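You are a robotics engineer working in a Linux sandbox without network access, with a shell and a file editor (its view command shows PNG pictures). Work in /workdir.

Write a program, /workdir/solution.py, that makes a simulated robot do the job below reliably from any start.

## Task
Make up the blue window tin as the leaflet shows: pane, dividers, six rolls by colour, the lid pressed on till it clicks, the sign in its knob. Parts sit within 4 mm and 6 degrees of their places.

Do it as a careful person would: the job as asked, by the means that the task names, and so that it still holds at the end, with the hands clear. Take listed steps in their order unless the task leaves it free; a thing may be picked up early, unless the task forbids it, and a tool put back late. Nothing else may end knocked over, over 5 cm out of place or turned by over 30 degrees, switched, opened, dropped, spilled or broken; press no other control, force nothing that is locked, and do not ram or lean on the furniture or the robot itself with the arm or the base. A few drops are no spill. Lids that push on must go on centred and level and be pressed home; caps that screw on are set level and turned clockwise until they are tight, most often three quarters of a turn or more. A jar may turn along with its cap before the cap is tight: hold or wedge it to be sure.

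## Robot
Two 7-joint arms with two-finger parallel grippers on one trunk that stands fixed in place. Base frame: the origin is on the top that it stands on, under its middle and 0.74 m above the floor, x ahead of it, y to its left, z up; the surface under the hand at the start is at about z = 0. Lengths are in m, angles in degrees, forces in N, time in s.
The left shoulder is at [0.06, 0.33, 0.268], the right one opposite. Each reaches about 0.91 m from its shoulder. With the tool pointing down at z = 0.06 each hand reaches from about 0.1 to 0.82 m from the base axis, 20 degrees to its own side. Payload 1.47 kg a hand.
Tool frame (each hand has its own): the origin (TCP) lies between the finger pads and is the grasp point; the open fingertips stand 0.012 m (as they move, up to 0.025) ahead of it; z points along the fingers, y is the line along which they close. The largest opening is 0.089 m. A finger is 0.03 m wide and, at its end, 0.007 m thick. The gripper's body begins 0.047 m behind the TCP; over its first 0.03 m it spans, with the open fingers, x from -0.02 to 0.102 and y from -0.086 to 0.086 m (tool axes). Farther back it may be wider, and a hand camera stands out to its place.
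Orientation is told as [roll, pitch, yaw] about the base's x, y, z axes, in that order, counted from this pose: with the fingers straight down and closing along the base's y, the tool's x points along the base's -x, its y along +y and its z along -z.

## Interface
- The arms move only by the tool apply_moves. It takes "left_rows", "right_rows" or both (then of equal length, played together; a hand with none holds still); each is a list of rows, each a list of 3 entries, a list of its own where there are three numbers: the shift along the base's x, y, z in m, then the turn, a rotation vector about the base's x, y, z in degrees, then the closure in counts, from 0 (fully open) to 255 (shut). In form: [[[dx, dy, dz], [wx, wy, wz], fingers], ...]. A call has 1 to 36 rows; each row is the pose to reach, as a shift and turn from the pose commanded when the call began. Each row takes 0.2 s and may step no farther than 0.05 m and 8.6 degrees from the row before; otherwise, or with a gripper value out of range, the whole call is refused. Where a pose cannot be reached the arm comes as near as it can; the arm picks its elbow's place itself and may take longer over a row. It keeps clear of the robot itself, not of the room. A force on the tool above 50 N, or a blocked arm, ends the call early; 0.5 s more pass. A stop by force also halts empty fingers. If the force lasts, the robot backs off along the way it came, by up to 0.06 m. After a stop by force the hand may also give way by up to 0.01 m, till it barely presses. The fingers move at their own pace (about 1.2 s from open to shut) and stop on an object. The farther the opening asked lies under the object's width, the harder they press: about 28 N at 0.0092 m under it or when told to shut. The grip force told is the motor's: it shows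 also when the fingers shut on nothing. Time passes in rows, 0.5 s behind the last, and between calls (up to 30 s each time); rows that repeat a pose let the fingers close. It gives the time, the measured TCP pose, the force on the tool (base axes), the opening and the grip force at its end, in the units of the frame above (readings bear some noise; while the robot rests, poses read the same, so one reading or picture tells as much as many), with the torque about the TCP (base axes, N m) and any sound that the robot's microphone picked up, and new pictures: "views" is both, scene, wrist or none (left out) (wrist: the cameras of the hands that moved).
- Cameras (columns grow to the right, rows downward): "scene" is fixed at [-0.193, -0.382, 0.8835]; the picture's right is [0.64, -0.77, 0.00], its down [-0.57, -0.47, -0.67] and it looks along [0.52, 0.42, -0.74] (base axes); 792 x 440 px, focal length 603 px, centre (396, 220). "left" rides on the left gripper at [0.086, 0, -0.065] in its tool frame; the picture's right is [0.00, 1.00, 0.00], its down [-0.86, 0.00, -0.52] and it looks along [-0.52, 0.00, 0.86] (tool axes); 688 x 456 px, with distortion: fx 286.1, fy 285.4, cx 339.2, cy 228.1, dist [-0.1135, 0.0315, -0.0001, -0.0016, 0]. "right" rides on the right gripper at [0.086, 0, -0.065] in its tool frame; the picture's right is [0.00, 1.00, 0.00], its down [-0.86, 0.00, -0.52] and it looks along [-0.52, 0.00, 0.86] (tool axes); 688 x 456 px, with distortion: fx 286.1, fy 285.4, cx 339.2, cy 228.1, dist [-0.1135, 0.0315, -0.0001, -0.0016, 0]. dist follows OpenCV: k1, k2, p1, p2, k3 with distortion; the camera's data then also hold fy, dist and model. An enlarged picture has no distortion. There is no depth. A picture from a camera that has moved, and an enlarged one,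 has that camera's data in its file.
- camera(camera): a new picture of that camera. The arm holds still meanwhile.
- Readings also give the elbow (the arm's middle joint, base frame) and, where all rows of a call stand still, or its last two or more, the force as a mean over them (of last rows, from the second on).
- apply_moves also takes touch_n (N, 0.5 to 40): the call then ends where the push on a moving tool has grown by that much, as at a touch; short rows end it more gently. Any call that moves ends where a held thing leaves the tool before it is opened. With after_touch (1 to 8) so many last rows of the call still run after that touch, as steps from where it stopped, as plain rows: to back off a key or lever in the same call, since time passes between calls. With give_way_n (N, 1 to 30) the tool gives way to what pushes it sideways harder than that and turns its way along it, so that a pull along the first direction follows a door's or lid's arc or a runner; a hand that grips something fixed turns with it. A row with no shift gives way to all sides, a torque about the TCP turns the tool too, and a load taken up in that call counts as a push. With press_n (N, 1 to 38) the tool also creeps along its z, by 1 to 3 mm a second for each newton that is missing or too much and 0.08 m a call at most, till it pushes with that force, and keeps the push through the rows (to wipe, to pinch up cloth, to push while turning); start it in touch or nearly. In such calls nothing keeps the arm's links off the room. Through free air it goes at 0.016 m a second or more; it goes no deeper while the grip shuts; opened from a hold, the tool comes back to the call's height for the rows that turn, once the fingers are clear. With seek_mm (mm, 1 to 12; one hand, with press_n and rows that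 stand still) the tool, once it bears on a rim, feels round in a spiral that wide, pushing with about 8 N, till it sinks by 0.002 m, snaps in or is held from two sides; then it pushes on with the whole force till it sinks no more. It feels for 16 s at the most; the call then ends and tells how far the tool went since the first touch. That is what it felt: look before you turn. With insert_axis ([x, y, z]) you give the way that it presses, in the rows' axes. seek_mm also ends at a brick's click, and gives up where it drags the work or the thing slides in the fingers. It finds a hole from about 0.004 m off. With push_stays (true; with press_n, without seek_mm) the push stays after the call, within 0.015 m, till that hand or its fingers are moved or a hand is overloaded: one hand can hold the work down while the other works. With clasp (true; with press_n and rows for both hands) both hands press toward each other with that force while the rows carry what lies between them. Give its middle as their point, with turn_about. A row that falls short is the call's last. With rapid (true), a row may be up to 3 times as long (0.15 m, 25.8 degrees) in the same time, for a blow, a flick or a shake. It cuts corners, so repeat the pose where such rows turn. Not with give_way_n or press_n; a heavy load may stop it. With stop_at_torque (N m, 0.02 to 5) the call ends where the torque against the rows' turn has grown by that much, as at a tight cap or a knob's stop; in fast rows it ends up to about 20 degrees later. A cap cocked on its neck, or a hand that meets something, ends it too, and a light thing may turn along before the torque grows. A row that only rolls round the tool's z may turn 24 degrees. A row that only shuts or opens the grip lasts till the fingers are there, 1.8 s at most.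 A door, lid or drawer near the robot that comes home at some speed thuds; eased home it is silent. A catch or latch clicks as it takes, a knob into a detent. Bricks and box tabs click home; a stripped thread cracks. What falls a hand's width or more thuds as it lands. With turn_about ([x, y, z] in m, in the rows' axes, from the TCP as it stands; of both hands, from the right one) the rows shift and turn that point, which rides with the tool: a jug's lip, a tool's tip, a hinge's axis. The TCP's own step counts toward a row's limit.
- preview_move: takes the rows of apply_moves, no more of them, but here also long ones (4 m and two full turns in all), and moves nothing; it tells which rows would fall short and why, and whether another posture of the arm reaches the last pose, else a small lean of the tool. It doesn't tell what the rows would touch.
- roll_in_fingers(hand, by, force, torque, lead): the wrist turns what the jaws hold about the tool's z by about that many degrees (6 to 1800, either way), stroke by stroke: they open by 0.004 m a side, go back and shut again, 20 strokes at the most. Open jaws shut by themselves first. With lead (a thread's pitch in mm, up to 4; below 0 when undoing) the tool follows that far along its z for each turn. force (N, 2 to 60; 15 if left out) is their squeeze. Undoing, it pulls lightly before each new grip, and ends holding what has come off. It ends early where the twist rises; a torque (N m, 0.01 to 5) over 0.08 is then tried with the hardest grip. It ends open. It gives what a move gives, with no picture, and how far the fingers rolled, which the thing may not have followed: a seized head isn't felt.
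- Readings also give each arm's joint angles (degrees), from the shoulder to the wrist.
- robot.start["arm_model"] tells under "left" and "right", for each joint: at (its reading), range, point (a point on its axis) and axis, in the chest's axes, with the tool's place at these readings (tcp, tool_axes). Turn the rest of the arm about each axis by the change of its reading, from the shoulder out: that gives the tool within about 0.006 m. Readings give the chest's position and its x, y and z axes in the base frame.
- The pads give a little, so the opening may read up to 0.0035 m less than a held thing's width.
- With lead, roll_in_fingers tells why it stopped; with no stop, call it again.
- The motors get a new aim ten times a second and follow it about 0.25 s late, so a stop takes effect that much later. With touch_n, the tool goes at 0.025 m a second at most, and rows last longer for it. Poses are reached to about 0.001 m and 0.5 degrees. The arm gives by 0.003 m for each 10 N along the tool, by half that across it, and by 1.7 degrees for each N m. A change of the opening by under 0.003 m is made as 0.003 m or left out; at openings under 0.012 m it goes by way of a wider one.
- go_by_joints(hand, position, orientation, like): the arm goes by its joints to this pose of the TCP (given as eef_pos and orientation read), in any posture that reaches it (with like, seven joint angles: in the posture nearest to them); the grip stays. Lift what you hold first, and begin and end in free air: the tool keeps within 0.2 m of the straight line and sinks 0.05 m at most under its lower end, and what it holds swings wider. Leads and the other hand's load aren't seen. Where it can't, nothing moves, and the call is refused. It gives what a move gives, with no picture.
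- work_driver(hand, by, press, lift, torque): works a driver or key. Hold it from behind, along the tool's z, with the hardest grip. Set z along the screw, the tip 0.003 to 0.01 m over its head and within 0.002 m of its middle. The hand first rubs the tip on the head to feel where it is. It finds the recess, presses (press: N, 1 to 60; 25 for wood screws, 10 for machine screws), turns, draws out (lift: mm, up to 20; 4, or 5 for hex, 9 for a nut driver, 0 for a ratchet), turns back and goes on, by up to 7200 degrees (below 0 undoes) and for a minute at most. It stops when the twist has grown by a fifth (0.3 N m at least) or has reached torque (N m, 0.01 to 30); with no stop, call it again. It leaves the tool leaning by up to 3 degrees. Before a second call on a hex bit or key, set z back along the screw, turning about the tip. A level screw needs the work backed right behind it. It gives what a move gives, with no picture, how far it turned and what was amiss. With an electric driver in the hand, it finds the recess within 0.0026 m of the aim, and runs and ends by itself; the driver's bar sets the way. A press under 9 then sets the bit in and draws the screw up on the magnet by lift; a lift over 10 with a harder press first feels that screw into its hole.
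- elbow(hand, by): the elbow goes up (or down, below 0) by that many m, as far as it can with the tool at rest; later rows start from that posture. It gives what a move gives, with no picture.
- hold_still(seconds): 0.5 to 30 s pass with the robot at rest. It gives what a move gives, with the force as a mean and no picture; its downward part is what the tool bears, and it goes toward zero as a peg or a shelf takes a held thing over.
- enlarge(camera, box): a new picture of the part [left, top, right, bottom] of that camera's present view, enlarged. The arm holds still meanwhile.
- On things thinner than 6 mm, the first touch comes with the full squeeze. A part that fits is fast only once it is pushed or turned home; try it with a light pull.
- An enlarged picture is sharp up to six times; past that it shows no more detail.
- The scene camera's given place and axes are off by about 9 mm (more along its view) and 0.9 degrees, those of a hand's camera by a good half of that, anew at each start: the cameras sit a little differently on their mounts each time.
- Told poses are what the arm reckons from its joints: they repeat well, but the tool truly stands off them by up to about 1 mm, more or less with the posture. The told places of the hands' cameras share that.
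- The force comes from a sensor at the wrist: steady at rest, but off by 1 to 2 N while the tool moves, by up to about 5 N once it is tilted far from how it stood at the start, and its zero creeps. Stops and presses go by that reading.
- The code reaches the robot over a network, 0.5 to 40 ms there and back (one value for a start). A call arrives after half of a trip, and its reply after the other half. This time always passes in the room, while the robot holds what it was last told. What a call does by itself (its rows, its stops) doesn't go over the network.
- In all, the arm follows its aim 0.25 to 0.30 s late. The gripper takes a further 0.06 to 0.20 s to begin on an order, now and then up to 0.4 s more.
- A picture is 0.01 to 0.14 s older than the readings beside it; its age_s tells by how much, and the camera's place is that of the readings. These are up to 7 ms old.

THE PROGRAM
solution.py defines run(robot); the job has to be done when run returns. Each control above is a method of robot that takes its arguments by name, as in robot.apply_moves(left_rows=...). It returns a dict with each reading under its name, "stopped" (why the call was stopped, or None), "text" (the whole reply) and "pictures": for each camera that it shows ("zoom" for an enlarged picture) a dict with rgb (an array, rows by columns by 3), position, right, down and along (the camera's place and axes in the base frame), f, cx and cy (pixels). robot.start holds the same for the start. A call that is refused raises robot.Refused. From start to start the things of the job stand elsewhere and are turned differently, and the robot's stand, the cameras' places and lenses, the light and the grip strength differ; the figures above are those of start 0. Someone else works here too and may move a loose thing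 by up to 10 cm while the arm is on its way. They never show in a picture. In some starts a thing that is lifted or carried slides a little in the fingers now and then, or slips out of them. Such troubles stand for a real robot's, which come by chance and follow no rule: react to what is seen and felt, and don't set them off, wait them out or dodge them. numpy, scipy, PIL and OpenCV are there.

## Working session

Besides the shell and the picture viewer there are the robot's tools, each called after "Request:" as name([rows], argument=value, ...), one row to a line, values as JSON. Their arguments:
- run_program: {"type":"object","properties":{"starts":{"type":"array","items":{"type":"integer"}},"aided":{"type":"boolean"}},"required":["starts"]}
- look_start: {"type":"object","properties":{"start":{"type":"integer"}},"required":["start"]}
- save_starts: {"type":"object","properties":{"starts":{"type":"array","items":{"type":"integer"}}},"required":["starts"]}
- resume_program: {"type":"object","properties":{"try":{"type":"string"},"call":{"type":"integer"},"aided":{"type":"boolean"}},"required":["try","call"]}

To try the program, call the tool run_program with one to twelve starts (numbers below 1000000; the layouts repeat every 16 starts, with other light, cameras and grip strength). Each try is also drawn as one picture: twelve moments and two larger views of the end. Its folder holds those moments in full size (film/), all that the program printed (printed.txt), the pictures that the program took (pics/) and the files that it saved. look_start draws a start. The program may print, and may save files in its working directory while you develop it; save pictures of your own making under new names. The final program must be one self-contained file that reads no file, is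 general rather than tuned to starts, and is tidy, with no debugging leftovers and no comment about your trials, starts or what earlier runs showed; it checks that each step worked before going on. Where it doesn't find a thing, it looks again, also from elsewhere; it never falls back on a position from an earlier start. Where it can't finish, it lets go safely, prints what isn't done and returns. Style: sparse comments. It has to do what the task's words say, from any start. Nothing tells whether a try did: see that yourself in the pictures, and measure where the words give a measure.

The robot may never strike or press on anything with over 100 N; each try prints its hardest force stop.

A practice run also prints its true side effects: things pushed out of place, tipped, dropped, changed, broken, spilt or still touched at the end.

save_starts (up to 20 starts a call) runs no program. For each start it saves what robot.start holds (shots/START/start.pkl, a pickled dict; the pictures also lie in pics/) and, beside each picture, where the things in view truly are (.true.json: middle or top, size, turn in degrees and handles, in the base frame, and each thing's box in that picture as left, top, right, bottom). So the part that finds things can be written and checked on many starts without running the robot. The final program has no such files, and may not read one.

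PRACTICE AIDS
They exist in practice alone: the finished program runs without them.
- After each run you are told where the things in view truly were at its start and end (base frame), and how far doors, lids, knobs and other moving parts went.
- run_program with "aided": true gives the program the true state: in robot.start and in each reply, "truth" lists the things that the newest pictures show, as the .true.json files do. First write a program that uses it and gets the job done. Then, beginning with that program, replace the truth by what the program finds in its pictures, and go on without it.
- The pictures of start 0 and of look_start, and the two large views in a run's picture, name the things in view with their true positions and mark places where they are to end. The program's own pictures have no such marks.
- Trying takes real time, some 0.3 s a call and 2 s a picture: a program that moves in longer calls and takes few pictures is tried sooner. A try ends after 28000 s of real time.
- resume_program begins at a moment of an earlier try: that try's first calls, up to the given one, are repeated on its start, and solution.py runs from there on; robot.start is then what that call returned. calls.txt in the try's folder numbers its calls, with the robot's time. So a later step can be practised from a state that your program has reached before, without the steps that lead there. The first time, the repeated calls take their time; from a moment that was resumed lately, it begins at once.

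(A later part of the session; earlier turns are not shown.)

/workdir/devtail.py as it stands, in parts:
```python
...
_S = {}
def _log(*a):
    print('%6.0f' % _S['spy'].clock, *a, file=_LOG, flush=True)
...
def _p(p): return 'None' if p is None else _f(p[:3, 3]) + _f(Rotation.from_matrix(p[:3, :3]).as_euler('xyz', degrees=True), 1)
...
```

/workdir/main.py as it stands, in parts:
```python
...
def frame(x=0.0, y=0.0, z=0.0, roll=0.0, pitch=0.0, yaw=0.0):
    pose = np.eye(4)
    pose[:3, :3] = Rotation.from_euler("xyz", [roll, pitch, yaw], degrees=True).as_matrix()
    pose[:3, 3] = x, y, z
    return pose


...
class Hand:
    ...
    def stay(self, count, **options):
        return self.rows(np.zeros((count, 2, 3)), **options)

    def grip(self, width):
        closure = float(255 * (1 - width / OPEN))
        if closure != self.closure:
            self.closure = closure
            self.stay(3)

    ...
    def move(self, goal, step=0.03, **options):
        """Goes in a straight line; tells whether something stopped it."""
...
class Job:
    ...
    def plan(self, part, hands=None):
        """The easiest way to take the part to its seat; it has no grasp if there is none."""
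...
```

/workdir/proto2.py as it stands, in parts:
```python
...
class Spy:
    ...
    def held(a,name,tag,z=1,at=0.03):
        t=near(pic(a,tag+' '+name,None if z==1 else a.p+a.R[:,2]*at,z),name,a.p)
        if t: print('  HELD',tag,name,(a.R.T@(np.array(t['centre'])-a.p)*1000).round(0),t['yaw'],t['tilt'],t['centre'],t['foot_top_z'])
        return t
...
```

```bash
cd /workdir && grep -v "calibrate" runs/033_start350/log.txt | cut -c1-200
```

```text
     0 recover #0 
   233 find_parts #58  missing: pane
   277 find_parts #84 pane None  missing: pane
   300 find_fallen:pane #96 [0.97, 0.97, 0.96, 0.97, 0.6, 0.52] [453.0 445.8 21.4][-50.5 0.0 86.7] vs truth [0.7 0.2 0.4] tilt 50
   328 review #108 left 0.91 [250.0 146.3 0.0][0.0 0.0 -174.8] vs truth [-0.2 -0.8 -0.0] tilt 0
   344 inspect:pane #118 left [0.94, 0.67, 0.71, 0.89, 0.93, 0.93, 0.68, 0.67, 0.93] [453.4 445.8 21.0][-50.6 -0.1 86.7] vs truth [0.6 0.2 -0.2] tilt 50
   361   #124 apply_moves left [375.4 454.4 86.3] F [-0.6, -1.6, 2.9] w 0.0221 stopped in row 23 (left hand): touch
   365 pick:pane #127 left [0.77] cost 6 tilt 52 0.0028 
   369 tin_in_place #131 (np.True_, [0.85])
   375   #134 apply_moves left [247.6 217.3 187.5] F [0.3, 0.9, 0.1] w 0.0 stopped in row 21 (left hand): the held thing left the tool
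   375 TROUBLE #134 lower the pane is not in the fingers []
   378 recover #136 
   415 find_parts #164 pane None  missing: pane
   444 find_fallen:pane #180 [0.48, 0.49, 0.49, 0.51, 0.51, 0.42] None 
   478 check:pane #193 True [0.66, 0.77] [0.0 0.0 0.1][0.0 0.3 -0.1] vs truth [-1.2 -0.9 0.1] tilt 0
   478 review:pane #193 right 0.89 [249.7 146.3 0.0][0.0 0.0 -175.6] vs truth [0.1 -0.8 -0.0] tilt 0
   481 END mem 459 [('pane', 2), ('long divider', 0), ('short divider', 0), ('short divider', 0), ('white roll', 0), ('white roll', 0), ('pink roll', 0), ('pink roll', 0), ('green roll', 0), ('green r
```

```bash
cd /workdir && cat > droptail2.py <<'E'

_MODES = MODES_HERE
_pick, _work = Job.pick, Job.work
def _dropping(j, part, plan):
    r = _pick(j, part, plan); rnd = _S['rnd']; self = plan.hand
    if part in _S['drop']:
        _S['drop'].remove(part)
        a, t = rnd.uniform(0, 6.28), rnd.uniform(6, 16) if part in j.rolls else rnd.uniform(2, 7)
        with suppress(Unreachable): self.move(frame(z=-rnd.uniform(0, 0.02)) @ self.aim @ frame(roll=t * np.cos(a), pitch=t * np.sin(a)))
        shut = self.closure; self.load = None; self.grip(self.held.width + 0.012); self.stay(6); self.closure = shut; self.stay(4)
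        _log('DROP', part.name, '%.0f' % t, _p(self.pose))
        self.load = part; self.stay(1)
    return r
Job.pick = _dropping
def _some(self):
    rnd = _S['rnd'] = np.random.default_rng(int(abs(self.hands[0].robot.start['pictures']['left']['rgb'].sum())))
    mode = rnd.choice(_MODES); _log('MODE', mode)
    if mode == 'plates': todo = self.parts[:4]; drop = todo[:2] + [todo[rnd.integers(2, 4)]]; todo = todo[:max(map(todo.index, drop)) + 1]
    if mode == 'top': todo = self.parts[-2:]; drop = list(todo)
    if mode == 'rolls': k = 2 * rnd.integers(3); todo = self.rolls[k:k + 2]; drop = list(todo)
    _S['drop'] = drop
    def nxt(j):
        part = next((p for p in todo if not p.placed), None)
        return None if part is None or part.tries > 4 else part
    Job.next_part = nxt
    _work(self)
    _log('RESULT', [(p.name, p.tries, bool(p.placed)) for p in todo])
Job.work = _some
E
cat > dropbuild2.sh <<'E'
cat main.py devtail.py droptail2.py | sed "s/MODES_HERE/$1/" > solution.py
E
sh dropbuild2.sh "['rolls','plates','plates']"
```

```text
(no output)
```

Request:
run_program(starts=[356,357,358,359,360,361,362,363], aided=true)

```text
start 356: the program ran to its end; ended at 907 s after 486 calls; force stops 0; side effects: none; picture: runs/034_start356/film.png
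truly, at the start (base frame, m): blue window tin middle [0.212, -0.036, 0.045], turned -12.0 degrees; window pane middle [0.399, 0.305, 0.05], turned -88.0 degrees; long divider middle [0.349, 0.303, 0.036], turned -88.0 degrees; short divider middle [0.251, 0.269, 0.036], turned -88.0 degrees; short divider middle [0.298, 0.331, 0.036], turned -88.0 degrees; yellow sign middle [0.199, 0.296, 0.036], turned -88.0 degrees; white cracker roll middle [0.402, -0.305, 0.057], turned -71.0 degrees; white cracker roll middle [0.53, -0.477, 0.025], turned 10.0 degrees; pink cracker roll middle [0.415, -0.389, 0.057], turned -31.0 degrees; pink cracker roll middle [0.47, -0.209, 0.057], turned -111.0 degrees; green cracker roll middle [0.389, -0.221, 0.057], turned -111.0 degrees; green cracker roll middle [0.495, -0.293, 0.057], turned -44.0 degrees; blue tin lid middle [0.271, -0.325, 0.038], turned -81.0 degrees; cracker tin leaflet middle [0.585, 0.019, 0.133], turned -84.0 degrees; roll board middle [0.35, -0.313, 0.004], turned -81.0 degrees
truly, at the end (base frame, m): blue window tin middle [0.211, -0.036, 0.045], turned -12.0 degrees; window pane middle [0.197, -0.106, 0.046], turned 168.0 degrees; long divider middle [0.325, 0.303, 0.032], turned -88.0 degrees; short divider middle [0.25, 0.269, 0.036], turned -88.0 degrees; short divider middle [0.296, 0.331, 0.036], turned -88.0 degrees; yellow sign middle [0.199, 0.296, 0.036], turned -88.0 degrees; white cracker roll middle [0.402, -0.305, 0.057], turned -71.0 degrees; white cracker roll middle [0.53, -0.477, 0.025], turned 10.0 degrees; pink cracker roll middle [0.415, -0.389, 0.057], turned -31.0 degrees; pink cracker roll middle [0.47, -0.209, 0.057], turned -111.0 degrees; green cracker roll middle [0.389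, -0.221, 0.057], turned -111.0 degrees; green cracker roll middle [0.495, -0.293, 0.057], turned -44.0 degrees; blue tin lid middle [0.271, -0.325, 0.038], turned -81.0 degrees; slotted board middle [0.299, 0.301, 0.011], turned -88.0 degrees; roll board middle [0.35, -0.313, 0.004], turned -81.0 degrees
Trying again: the pane is not in the fingers.
Trying again: the long divider is not in the fingers.
Trying again: the hand met something beside the long divider.
Trying again: the hand met something beside the long divider.
Trying again: the hand met something beside the long divider.
Not done: long divider, short divider, short divider, white roll, white roll, pink roll, pink roll, green roll, green roll, lid, sign

start 357: the program ran to its end; ended at 550 s after 310 calls; force stops 0; side effects: none; picture: runs/034_start357/film.png
truly, at the start (base frame, m): blue window tin middle [0.234, 0.071, 0.045], turned 102.0 degrees; window pane middle [0.451, 0.394, 0.05], turned -86.0 degrees; long divider middle [0.401, 0.391, 0.036], turned -86.0 degrees; short divider middle [0.303, 0.354, 0.036], turned -86.0 degrees; short divider middle [0.349, 0.418, 0.036], turned -86.0 degrees; yellow sign middle [0.251, 0.381, 0.036], turned -86.0 degrees; white cracker roll middle [0.45, -0.246, 0.057], turned -79.0 degrees; white cracker roll middle [0.554, -0.322, 0.057], turned 82.0 degrees; pink cracker roll middle [0.452, -0.331, 0.057], turned -39.0 degrees; pink cracker roll middle [0.498, -0.03, 0.049], turned -10.0 degrees; green cracker roll middle [0.448, -0.161, 0.057], turned -119.0 degrees; green cracker roll middle [0.532, -0.244, 0.057], turned -79.0 degrees; blue tin lid middle [0.318, -0.249, 0.038], turned -89.0 degrees; roll board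 middle [0.398, -0.247, 0.004], turned -89.0 degrees; cracker tin leaflet middle [0.632, 0.119, 0.133], turned -87.0 degrees; slotted board middle [0.351, 0.388, 0.011], turned -86.0 degrees
truly, at the end (base frame, m): blue window tin middle [0.234, 0.071, 0.045], turned 102.0 degrees; window pane middle [0.451, 0.394, 0.05], turned -86.0 degrees; long divider middle [0.401, 0.391, 0.036], turned -86.0 degrees; short divider middle [0.303, 0.354, 0.036], turned -86.0 degrees; short divider middle [0.349, 0.418, 0.036], turned -86.0 degrees; yellow sign middle [0.251, 0.381, 0.036], turned -86.0 degrees; white cracker roll middle [0.45, -0.246, 0.057], turned -79.0 degrees; white cracker roll middle [0.554, -0.322, 0.057], turned 82.0 degrees; pink cracker roll middle [0.197, 0.064, 0.053], turned -24.0 degrees; pink cracker roll middle [0.268, 0.077, 0.053], turned -75.0 degrees; green cracker roll middle [0.445, -0.159, 0.057], turned -109.0 degrees; green cracker roll middle [0.532, -0.244, 0.057], turned -79.0 degrees; blue tin lid middle [0.318, -0.249, 0.038], turned -89.0 degrees; slotted board middle [0.351, 0.388, 0.011], turned -86.0 degrees; roll board middle [0.398, -0.247, 0.004], turned -89.0 degrees
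Trying again: the pink roll is not in the fingers.
Trying again: the pink roll is not in the fingers.
Not done: pane, long divider, short divider, short divider, white roll, white roll, green roll, green roll, lid, sign

start 358: the program ran to its end; ended at 884 s after 486 calls; force stops 0; side effects: none; picture: runs/034_start358/film.png
truly, at the start (base frame, m): blue window tin middle [0.221, 0.012, 0.045], turned -73.0 degrees; window pane middle [0.402, 0.314, 0.05], turned -81.0 degrees; long divider middle [0.353, 0.306, 0.036], turned -81.0 degrees; short divider middle [0.259, 0.26, 0.036], turned -81.0 degrees; short divider middle [0.299, 0.327, 0.036], turned -81.0 degrees; yellow sign middle [0.205, 0.282, 0.036], turned -81.0 degrees; white cracker roll middle [0.384, -0.284, 0.057], turned -73.0 degrees; white cracker roll middle [0.475, -0.358, 0.057], turned -33.0 degrees; pink cracker roll middle [0.394, -0.368, 0.057], turned -33.0 degrees; pink cracker roll middle [0.455, -0.19, 0.057], turned -113.0 degrees; green cracker roll middle [0.374, -0.199, 0.057], turned -113.0 degrees; green cracker roll middle [0.465, -0.274, 0.057], turned -73.0 degrees; blue tin lid middle [0.248, -0.308, 0.038], turned 94.0 degrees; cracker tin leaflet middle [0.579, 0.051, 0.133], turned -85.0 degrees; roll board middle [0.332, -0.29, 0.004], turned -83.0 degrees
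truly, at the end (base frame, m): blue window tin middle [0.221, 0.011, 0.045], turned -73.0 degrees; window pane middle [0.152, -0.011, 0.046], turned -73.0 degrees; long divider middle [0.379, 0.311, 0.032], turned -85.0 degrees; short divider middle [0.306, 0.272, 0.036], turned -85.0 degrees; short divider middle [0.349, 0.333, 0.036], turned -85.0 degrees; yellow sign middle [0.254, 0.296, 0.036], turned -85.0 degrees; white cracker roll middle [0.384, -0.284, 0.057], turned -73.0 degrees; white cracker roll middle [0.475, -0.358, 0.057], turned -33.0 degrees; pink cracker roll middle [0.394, -0.368, 0.057], turned -33.0 degrees; pink cracker roll middle [0.455, -0.19, 0.057], turned -113.0 degrees; green cracker roll middle [0.374, -0.199, 0.057], turned -113.0 degrees; green cracker roll middle [0.465, -0.274, 0.057], turned -73.0 degrees; blue tin lid middle [0.248, -0.308, 0.038], turned 94.0 degrees; roll board middle [0.332, -0.29, 0.004], turned -83.0 degrees; slotted board middle [0.354, 0.306, 0.011], turned -85.0 degrees
Trying again: the pane is not in the fingers.
Trying again: the hand met something beside the pane.
Trying again: the long divider is not in the fingers.
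Trying again: the hand met something beside the long divider.
Trying again: the long divider is askew or not alone in the fingers.
Trying again: the long divider is askew or not alone in the fingers.
Not done: long divider, short divider, short divider, white roll, white roll, pink roll, pink roll, green roll, green roll, lid, sign

start 359: the program ran to its end; ended at 867 s after 463 calls; force stops 0; side effects: none; picture: runs/034_start359/film.png
truly, at the start (base frame, m): blue window tin middle [0.28, 0.164, 0.045], turned 166.0 degrees; window pane middle [0.462, 0.511, 0.05], turned -79.0 degrees; long divider middle [0.413, 0.502, 0.036], turned -79.0 degrees; short divider middle [0.321, 0.453, 0.036], turned -79.0 degrees; short divider middle [0.358, 0.522, 0.036], turned -79.0 degrees; yellow sign middle [0.266, 0.474, 0.036], turned -79.0 degrees; white cracker roll middle [0.386, -0.108, 0.057], turned -82.0 degrees; white cracker roll middle [0.464, -0.196, 0.057], turned -42.0 degrees; pink cracker roll middle [0.39, -0.315, 0.025], turned -174.0 degrees; pink cracker roll middle [0.471, -0.027, 0.057], turned -122.0 degrees; green cracker roll middle [0.39, -0.023, 0.057], turned -122.0 degrees; green cracker roll middle [0.468, -0.111, 0.057], turned -82.0 degrees; blue tin lid middle [0.213, -0.113, 0.038], turned -113.0 degrees; roll board middle [0.334, -0.106, 0.004], turned -92.0 degrees; cracker tin leaflet middle [0.617, 0.192, 0.133], turned -92.0 degrees; slotted board middle [0.364, 0.492, 0.011], turned -79.0 degrees
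truly, at the end (base frame, m): blue window tin middle [0.28, 0.163, 0.045], turned 166.0 degrees; window pane middle [0.297, 0.234, 0.046], turned 166.0 degrees; long divider middle [0.28, 0.161, 0.032], turned 166.0 degrees; short divider middle [0.296, 0.45, 0.032], turned -79.0 degrees; short divider middle [0.315, 0.153, 0.032], turned 76.0 degrees; yellow sign middle [0.263, 0.473, 0.036], turned -79.0 degrees; white cracker roll middle [0.386, -0.108, 0.057], turned -82.0 degrees; white cracker roll middle [0.464, -0.196, 0.057], turned -42.0 degrees; pink cracker roll middle [0.39, -0.315, 0.025], turned -174.0 degrees; pink cracker roll middle [0.471, -0.027, 0.057], turned -122.0 degrees; green cracker roll middle [0.39, -0.023, 0.057], turned -122.0 degrees; green cracker roll middle [0.468, -0.111, 0.057], turned -82.0 degrees; blue tin lid middle [0.213, -0.113, 0.038], turned -113.0 degrees; slotted board middle [0.364, 0.492, 0.011], turned -79.0 degrees; roll board middle [0.334, -0.106, 0.004], turned -92.0 degrees
Trying again: the pane is not in the fingers.
Trying again: the pane seems to have been moved.
Trying again: the long divider is not in the fingers.
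Trying again: the short divider is not in the fingers.
Not done: short divider, white roll, white roll, pink roll, pink roll, green roll, green roll, lid, sign

start 360: the program ran to its end; ended at 689 s after 354 calls; force stops 0; side effects: none; picture: runs/034_start360/film.png
truly, at the start (base frame, m): blue window tin middle [0.24, -0.13, 0.045], turned 12.0 degrees; window pane middle [0.485, 0.169, 0.05], turned -89.0 degrees; long divider middle [0.435, 0.168, 0.036], turned -89.0 degrees; short divider middle [0.336, 0.137, 0.036], turned -89.0 degrees; short divider middle [0.385, 0.198, 0.036], turned -89.0 degrees; yellow sign middle [0.285, 0.166, 0.036], turned -89.0 degrees; white cracker roll middle [0.432, -0.372, 0.057], turned -79.0 degrees; white cracker roll middle [0.606, -0.45, 0.025], turned -91.0 degrees; pink cracker roll middle [0.433, -0.457, 0.057], turned -39.0 degrees; pink cracker roll middle [0.512, -0.285, 0.057], turned -119.0 degrees; green cracker roll middle [0.43, -0.287, 0.057], turned -119.0 degrees; green cracker roll middle [0.514, -0.37, 0.057], turned -79.0 degrees; blue tin lid middle [0.3, -0.374, 0.038], turned -89.0 degrees; roll board middle [0.38, -0.373, 0.004], turned -89.0 degrees; slotted board middle [0.385, 0.168, 0.011], turned -89.0 degrees; cracker tin leaflet middle [0.648, -0.041, 0.133], turned -88.0 degrees
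truly, at the end (base frame, m): blue window tin middle [0.24, -0.13, 0.045], turned 12.0 degrees; window pane middle [0.523, 0.174, 0.031], turned -89.0 degrees; long divider middle [0.434, 0.168, 0.036], turned -89.0 degrees; short divider middle [0.334, 0.137, 0.036], turned -89.0 degrees; short divider middle [0.384, 0.198, 0.036], turned -89.0 degrees; yellow sign middle [0.284, 0.166, 0.036], turned -89.0 degrees; white cracker roll middle [0.432, -0.372, 0.057], turned -79.0 degrees; white cracker roll middle [0.606, -0.45, 0.025], turned -91.0 degrees; pink cracker roll middle [0.433, -0.457, 0.057], turned -39.0 degrees; pink cracker roll middle [0.512, -0.285, 0.057], turned -119.0 degrees; green cracker roll middle [0.43, -0.287, 0.057], turned -119.0 degrees; green cracker roll middle [0.514, -0.37, 0.057], turned -79.0 degrees; blue tin lid middle [0.3, -0.374, 0.038], turned -89.0 degrees; slotted board middle [0.384, 0.168, 0.011], turned -89.0 degrees; roll board middle [0.38, -0.373, 0.004], turned -89.0 degrees
Trying again: the pane is not in the fingers.
Trying again: the pane is not in the fingers.
Trying again: the pane is not in the fingers.
Trying again: the pane is not in the fingers.
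Not done: pane, long divider, short divider, short divider, white roll, white roll, pink roll, pink roll, green roll, green roll, lid, sign

start 361: the program ran to its end; ended at 880 s after 485 calls; force stops 0; side effects: none; picture: runs/034_start361/film.png
truly, at the start (base frame, m): blue window tin middle [0.217, -0.15, 0.045], turned 115.0 degrees; window pane middle [0.45, 0.173, 0.05], turned -88.0 degrees; long divider middle [0.4, 0.171, 0.036], turned -88.0 degrees; short divider middle [0.301, 0.138, 0.036], turned -88.0 degrees; short divider middle [0.349, 0.2, 0.036], turned -88.0 degrees; yellow sign middle [0.25, 0.166, 0.036], turned -88.0 degrees; white cracker roll middle [0.405, -0.44, 0.057], turned -76.0 degrees; white cracker roll middle [0.492, -0.52, 0.057], turned -36.0 degrees; pink cracker roll middle [0.41, -0.525, 0.057], turned -36.0 degrees; pink cracker roll middle [0.484, -0.249, 0.049], turned -30.0 degrees; green cracker roll middle [0.399, -0.356, 0.057], turned -116.0 degrees; green cracker roll middle [0.486, -0.435, 0.057], turned -76.0 degrees; blue tin lid middle [0.238, -0.485, 0.037], turned -90.0 degrees; cracker tin leaflet middle [0.624, -0.091, 0.133], turned -88.0 degrees; slotted board middle [0.35, 0.17, 0.011], turned -88.0 degrees; roll board middle [0.353, -0.444, 0.004], turned -86.0 degrees
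truly, at the end (base frame, m): blue window tin middle [0.217, -0.15, 0.045], turned 115.0 degrees; window pane middle [0.282, -0.119, 0.046], turned -65.0 degrees; long divider middle [0.215, -0.151, 0.032], turned -65.0 degrees; short divider middle [0.23, -0.183, 0.032], turned 26.0 degrees; short divider middle [0.38, 0.201, 0.021], turned -87.0 degrees; yellow sign middle [0.247, 0.164, 0.036], turned -87.0 degrees; white cracker roll middle [0.405, -0.44, 0.057], turned -76.0 degrees; white cracker roll middle [0.492, -0.52, 0.057], turned -36.0 degrees; pink cracker roll middle [0.41, -0.525, 0.057], turned -36.0 degrees; pink cracker roll middle [0.484, -0.249, 0.049], turned -30.0 degrees; green cracker roll middle [0.399, -0.356, 0.057], turned -116.0 degrees; green cracker roll middle [0.486, -0.435, 0.057], turned -76.0 degrees; blue tin lid middle [0.238, -0.485, 0.037], turned -90.0 degrees; slotted board middle [0.347, 0.17, 0.011], turned -87.0 degrees; roll board middle [0.353, -0.444, 0.004], turned -86.0 degrees
Trying again: the pane is not in the fingers.
Trying again: the long divider is not in the fingers.
Trying again: the short divider is not in the fingers.
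Not done: short divider, white roll, white roll, pink roll, pink roll, green roll, green roll, lid, sign

start 362: the program ran to its end; ended at 850 s after 451 calls; force stops 0; side effects: none; picture: runs/034_start362/film.png
truly, at the start (base frame, m): blue window tin middle [0.264, 0.186, 0.045], turned 109.0 degrees; window pane middle [0.486, 0.448, 0.05], turned -98.0 degrees; long divider middle [0.437, 0.455, 0.036], turned -98.0 degrees; short divider middle [0.333, 0.438, 0.036], turned -98.0 degrees; short divider middle [0.391, 0.491, 0.036], turned -98.0 degrees; yellow sign middle [0.288, 0.475, 0.036], turned -98.0 degrees; white cracker roll middle [0.388, -0.157, 0.057], turned -84.0 degrees; white cracker roll middle [0.57, -0.303, 0.025], turned -98.0 degrees; pink cracker roll middle [0.379, -0.281, 0.057], turned 9.0 degrees; pink cracker roll middle [0.476, -0.078, 0.057], turned -124.0 degrees; green cracker roll middle [0.382, -0.056, 0.057], turned -134.0 degrees; green cracker roll middle [0.561, -0.251, 0.025], turned -98.0 degrees; blue tin lid middle [0.21, -0.143, 0.038], turned 71.0 degrees; cracker tin leaflet middle [0.627, 0.192, 0.133], turned -94.0 degrees; roll board middle [0.337, -0.153, 0.004], turned -94.0 degrees; slotted board middle [0.387, 0.461, 0.011], turned -98.0 degrees
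truly, at the end (base frame, m): blue window tin middle [0.264, 0.186, 0.045], turned 109.0 degrees; window pane middle [0.486, 0.448, 0.05], turned -98.0 degrees; long divider middle [0.437, 0.455, 0.036], turned -98.0 degrees; short divider middle [0.333, 0.438, 0.036], turned -98.0 degrees; short divider middle [0.391, 0.491, 0.036], turned -98.0 degrees; yellow sign middle [0.288, 0.475, 0.036], turned -98.0 degrees; white cracker roll middle [0.253, 0.107, 0.053], turned -172.0 degrees; white cracker roll middle [0.318, 0.127, 0.053], turned 147.0 degrees; pink cracker roll middle [0.379, -0.281, 0.057], turned 9.0 degrees; pink cracker roll middle [0.476, -0.078, 0.057], turned -124.0 degrees; green cracker roll middle [0.398, -0.066, 0.057], turned -131.0 degrees; green cracker roll middle [0.561, -0.251, 0.025], turned -98.0 degrees; blue tin lid middle [0.204, -0.149, 0.038], turned 70.0 degrees; roll board middle [0.337, -0.153, 0.004], turned -94.0 degrees; slotted board middle [0.387, 0.461, 0.011], turned -98.0 degrees
Trying again: the white roll is not in the fingers.
Trying again: the fingers met something over the white roll.
Trying again: the white roll is not in the fingers.
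Not done: pane, long divider, short divider, short divider, pink roll, pink roll, green roll, green roll, lid, sign

start 363: the program ran to its end; ended at 833 s after 468 calls; force stops 0; side effects: none; picture: runs/034_start363/film.png
truly, at the start (base frame, m): blue window tin middle [0.225, 0.076, 0.045], turned 165.0 degrees; window pane middle [0.387, 0.421, 0.05], turned -79.0 degrees; long divider middle [0.338, 0.411, 0.036], turned -79.0 degrees; short divider middle [0.245, 0.362, 0.036], turned -79.0 degrees; short divider middle [0.283, 0.431, 0.036], turned -79.0 degrees; yellow sign middle [0.191, 0.382, 0.036], turned -79.0 degrees; white cracker roll middle [0.394, -0.194, 0.057], turned -75.0 degrees; white cracker roll middle [0.513, -0.371, 0.025], turned 8.0 degrees; pink cracker roll middle [0.402, -0.279, 0.057], turned -35.0 degrees; pink cracker roll middle [0.468, -0.102, 0.057], turned -115.0 degrees; green cracker roll middle [0.386, -0.11, 0.057], turned -115.0 degrees; green cracker roll middle [0.476, -0.187, 0.057], turned -75.0 degrees; blue tin lid middle [0.263, -0.206, 0.038], turned -85.0 degrees; cracker tin leaflet middle [0.583, 0.134, 0.133], turned -85.0 degrees; roll board middle [0.342, -0.199, 0.004], turned -85.0 degrees; slotted board middle [0.289, 0.401, 0.011], turned -79.0 degrees
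truly, at the end (base frame, m): blue window tin middle [0.225, 0.077, 0.045], turned 165.0 degrees; window pane middle [0.387, 0.421, 0.05], turned -79.0 degrees; long divider middle [0.338, 0.411, 0.036], turned -79.0 degrees; short divider middle [0.245, 0.362, 0.036], turned -79.0 degrees; short divider middle [0.283, 0.431, 0.036], turned -79.0 degrees; yellow sign middle [0.191, 0.382, 0.036], turned -79.0 degrees; white cracker roll middle [0.394, -0.194, 0.057], turned -75.0 degrees; white cracker roll middle [0.513, -0.371, 0.025], turned 8.0 degrees; pink cracker roll middle [0.216, 0.04, 0.053], turned 42.0 degrees; pink cracker roll middle [0.233, 0.108, 0.053], turned -24.0 degrees; green cracker roll middle [0.387, -0.11, 0.057], turned -115.0 degrees; green cracker roll middle [0.476, -0.187, 0.057], turned -75.0 degrees; blue tin lid middle [0.263, -0.206, 0.038], turned -85.0 degrees; slotted board middle [0.289, 0.401, 0.011], turned -79.0 degrees; roll board middle [0.342, -0.199, 0.004], turned -85.0 degrees
Trying again: the pink roll is not in the fingers.
Trying again: the pink roll seems to have been moved.
Trying again: the pink roll is not where it was.
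Trying again: the pink roll is not in the fingers.
Not done: pane, long divider, short divider, short divider, white roll, white roll, green roll, green roll, lid, sign
```

```bash
cd /workdir; grep -h "MODE\|RESULT\|Error" runs/034*/log.txt | cut -c1-200
```

```text
     0 MODE plates
   901 RESULT [('pane', 2, True), ('long divider', 5, False), ('short divider', 0, False)]
     0 MODE rolls
   543 RESULT [('pink roll', 2, True), ('pink roll', 2, True)]
     0 MODE plates
   879 RESULT [('pane', 3, True), ('long divider', 5, False), ('short divider', 0, False)]
     0 MODE plates
   861 RESULT [('pane', 3, True), ('long divider', 2, True), ('short divider', 2, True)]
     0 MODE plates
   672 RESULT [('pane', 5, False), ('long divider', 0, False), ('short divider', 0, False)]
     0 MODE plates
   870 RESULT [('pane', 2, True), ('long divider', 2, True), ('short divider', 2, True)]
     0 MODE rolls
   843 RESULT [('white roll', 3, True), ('white roll', 2, True)]
     0 MODE rolls
   829 RESULT [('pink roll', 2, True), ('pink roll', 4, True)]
```

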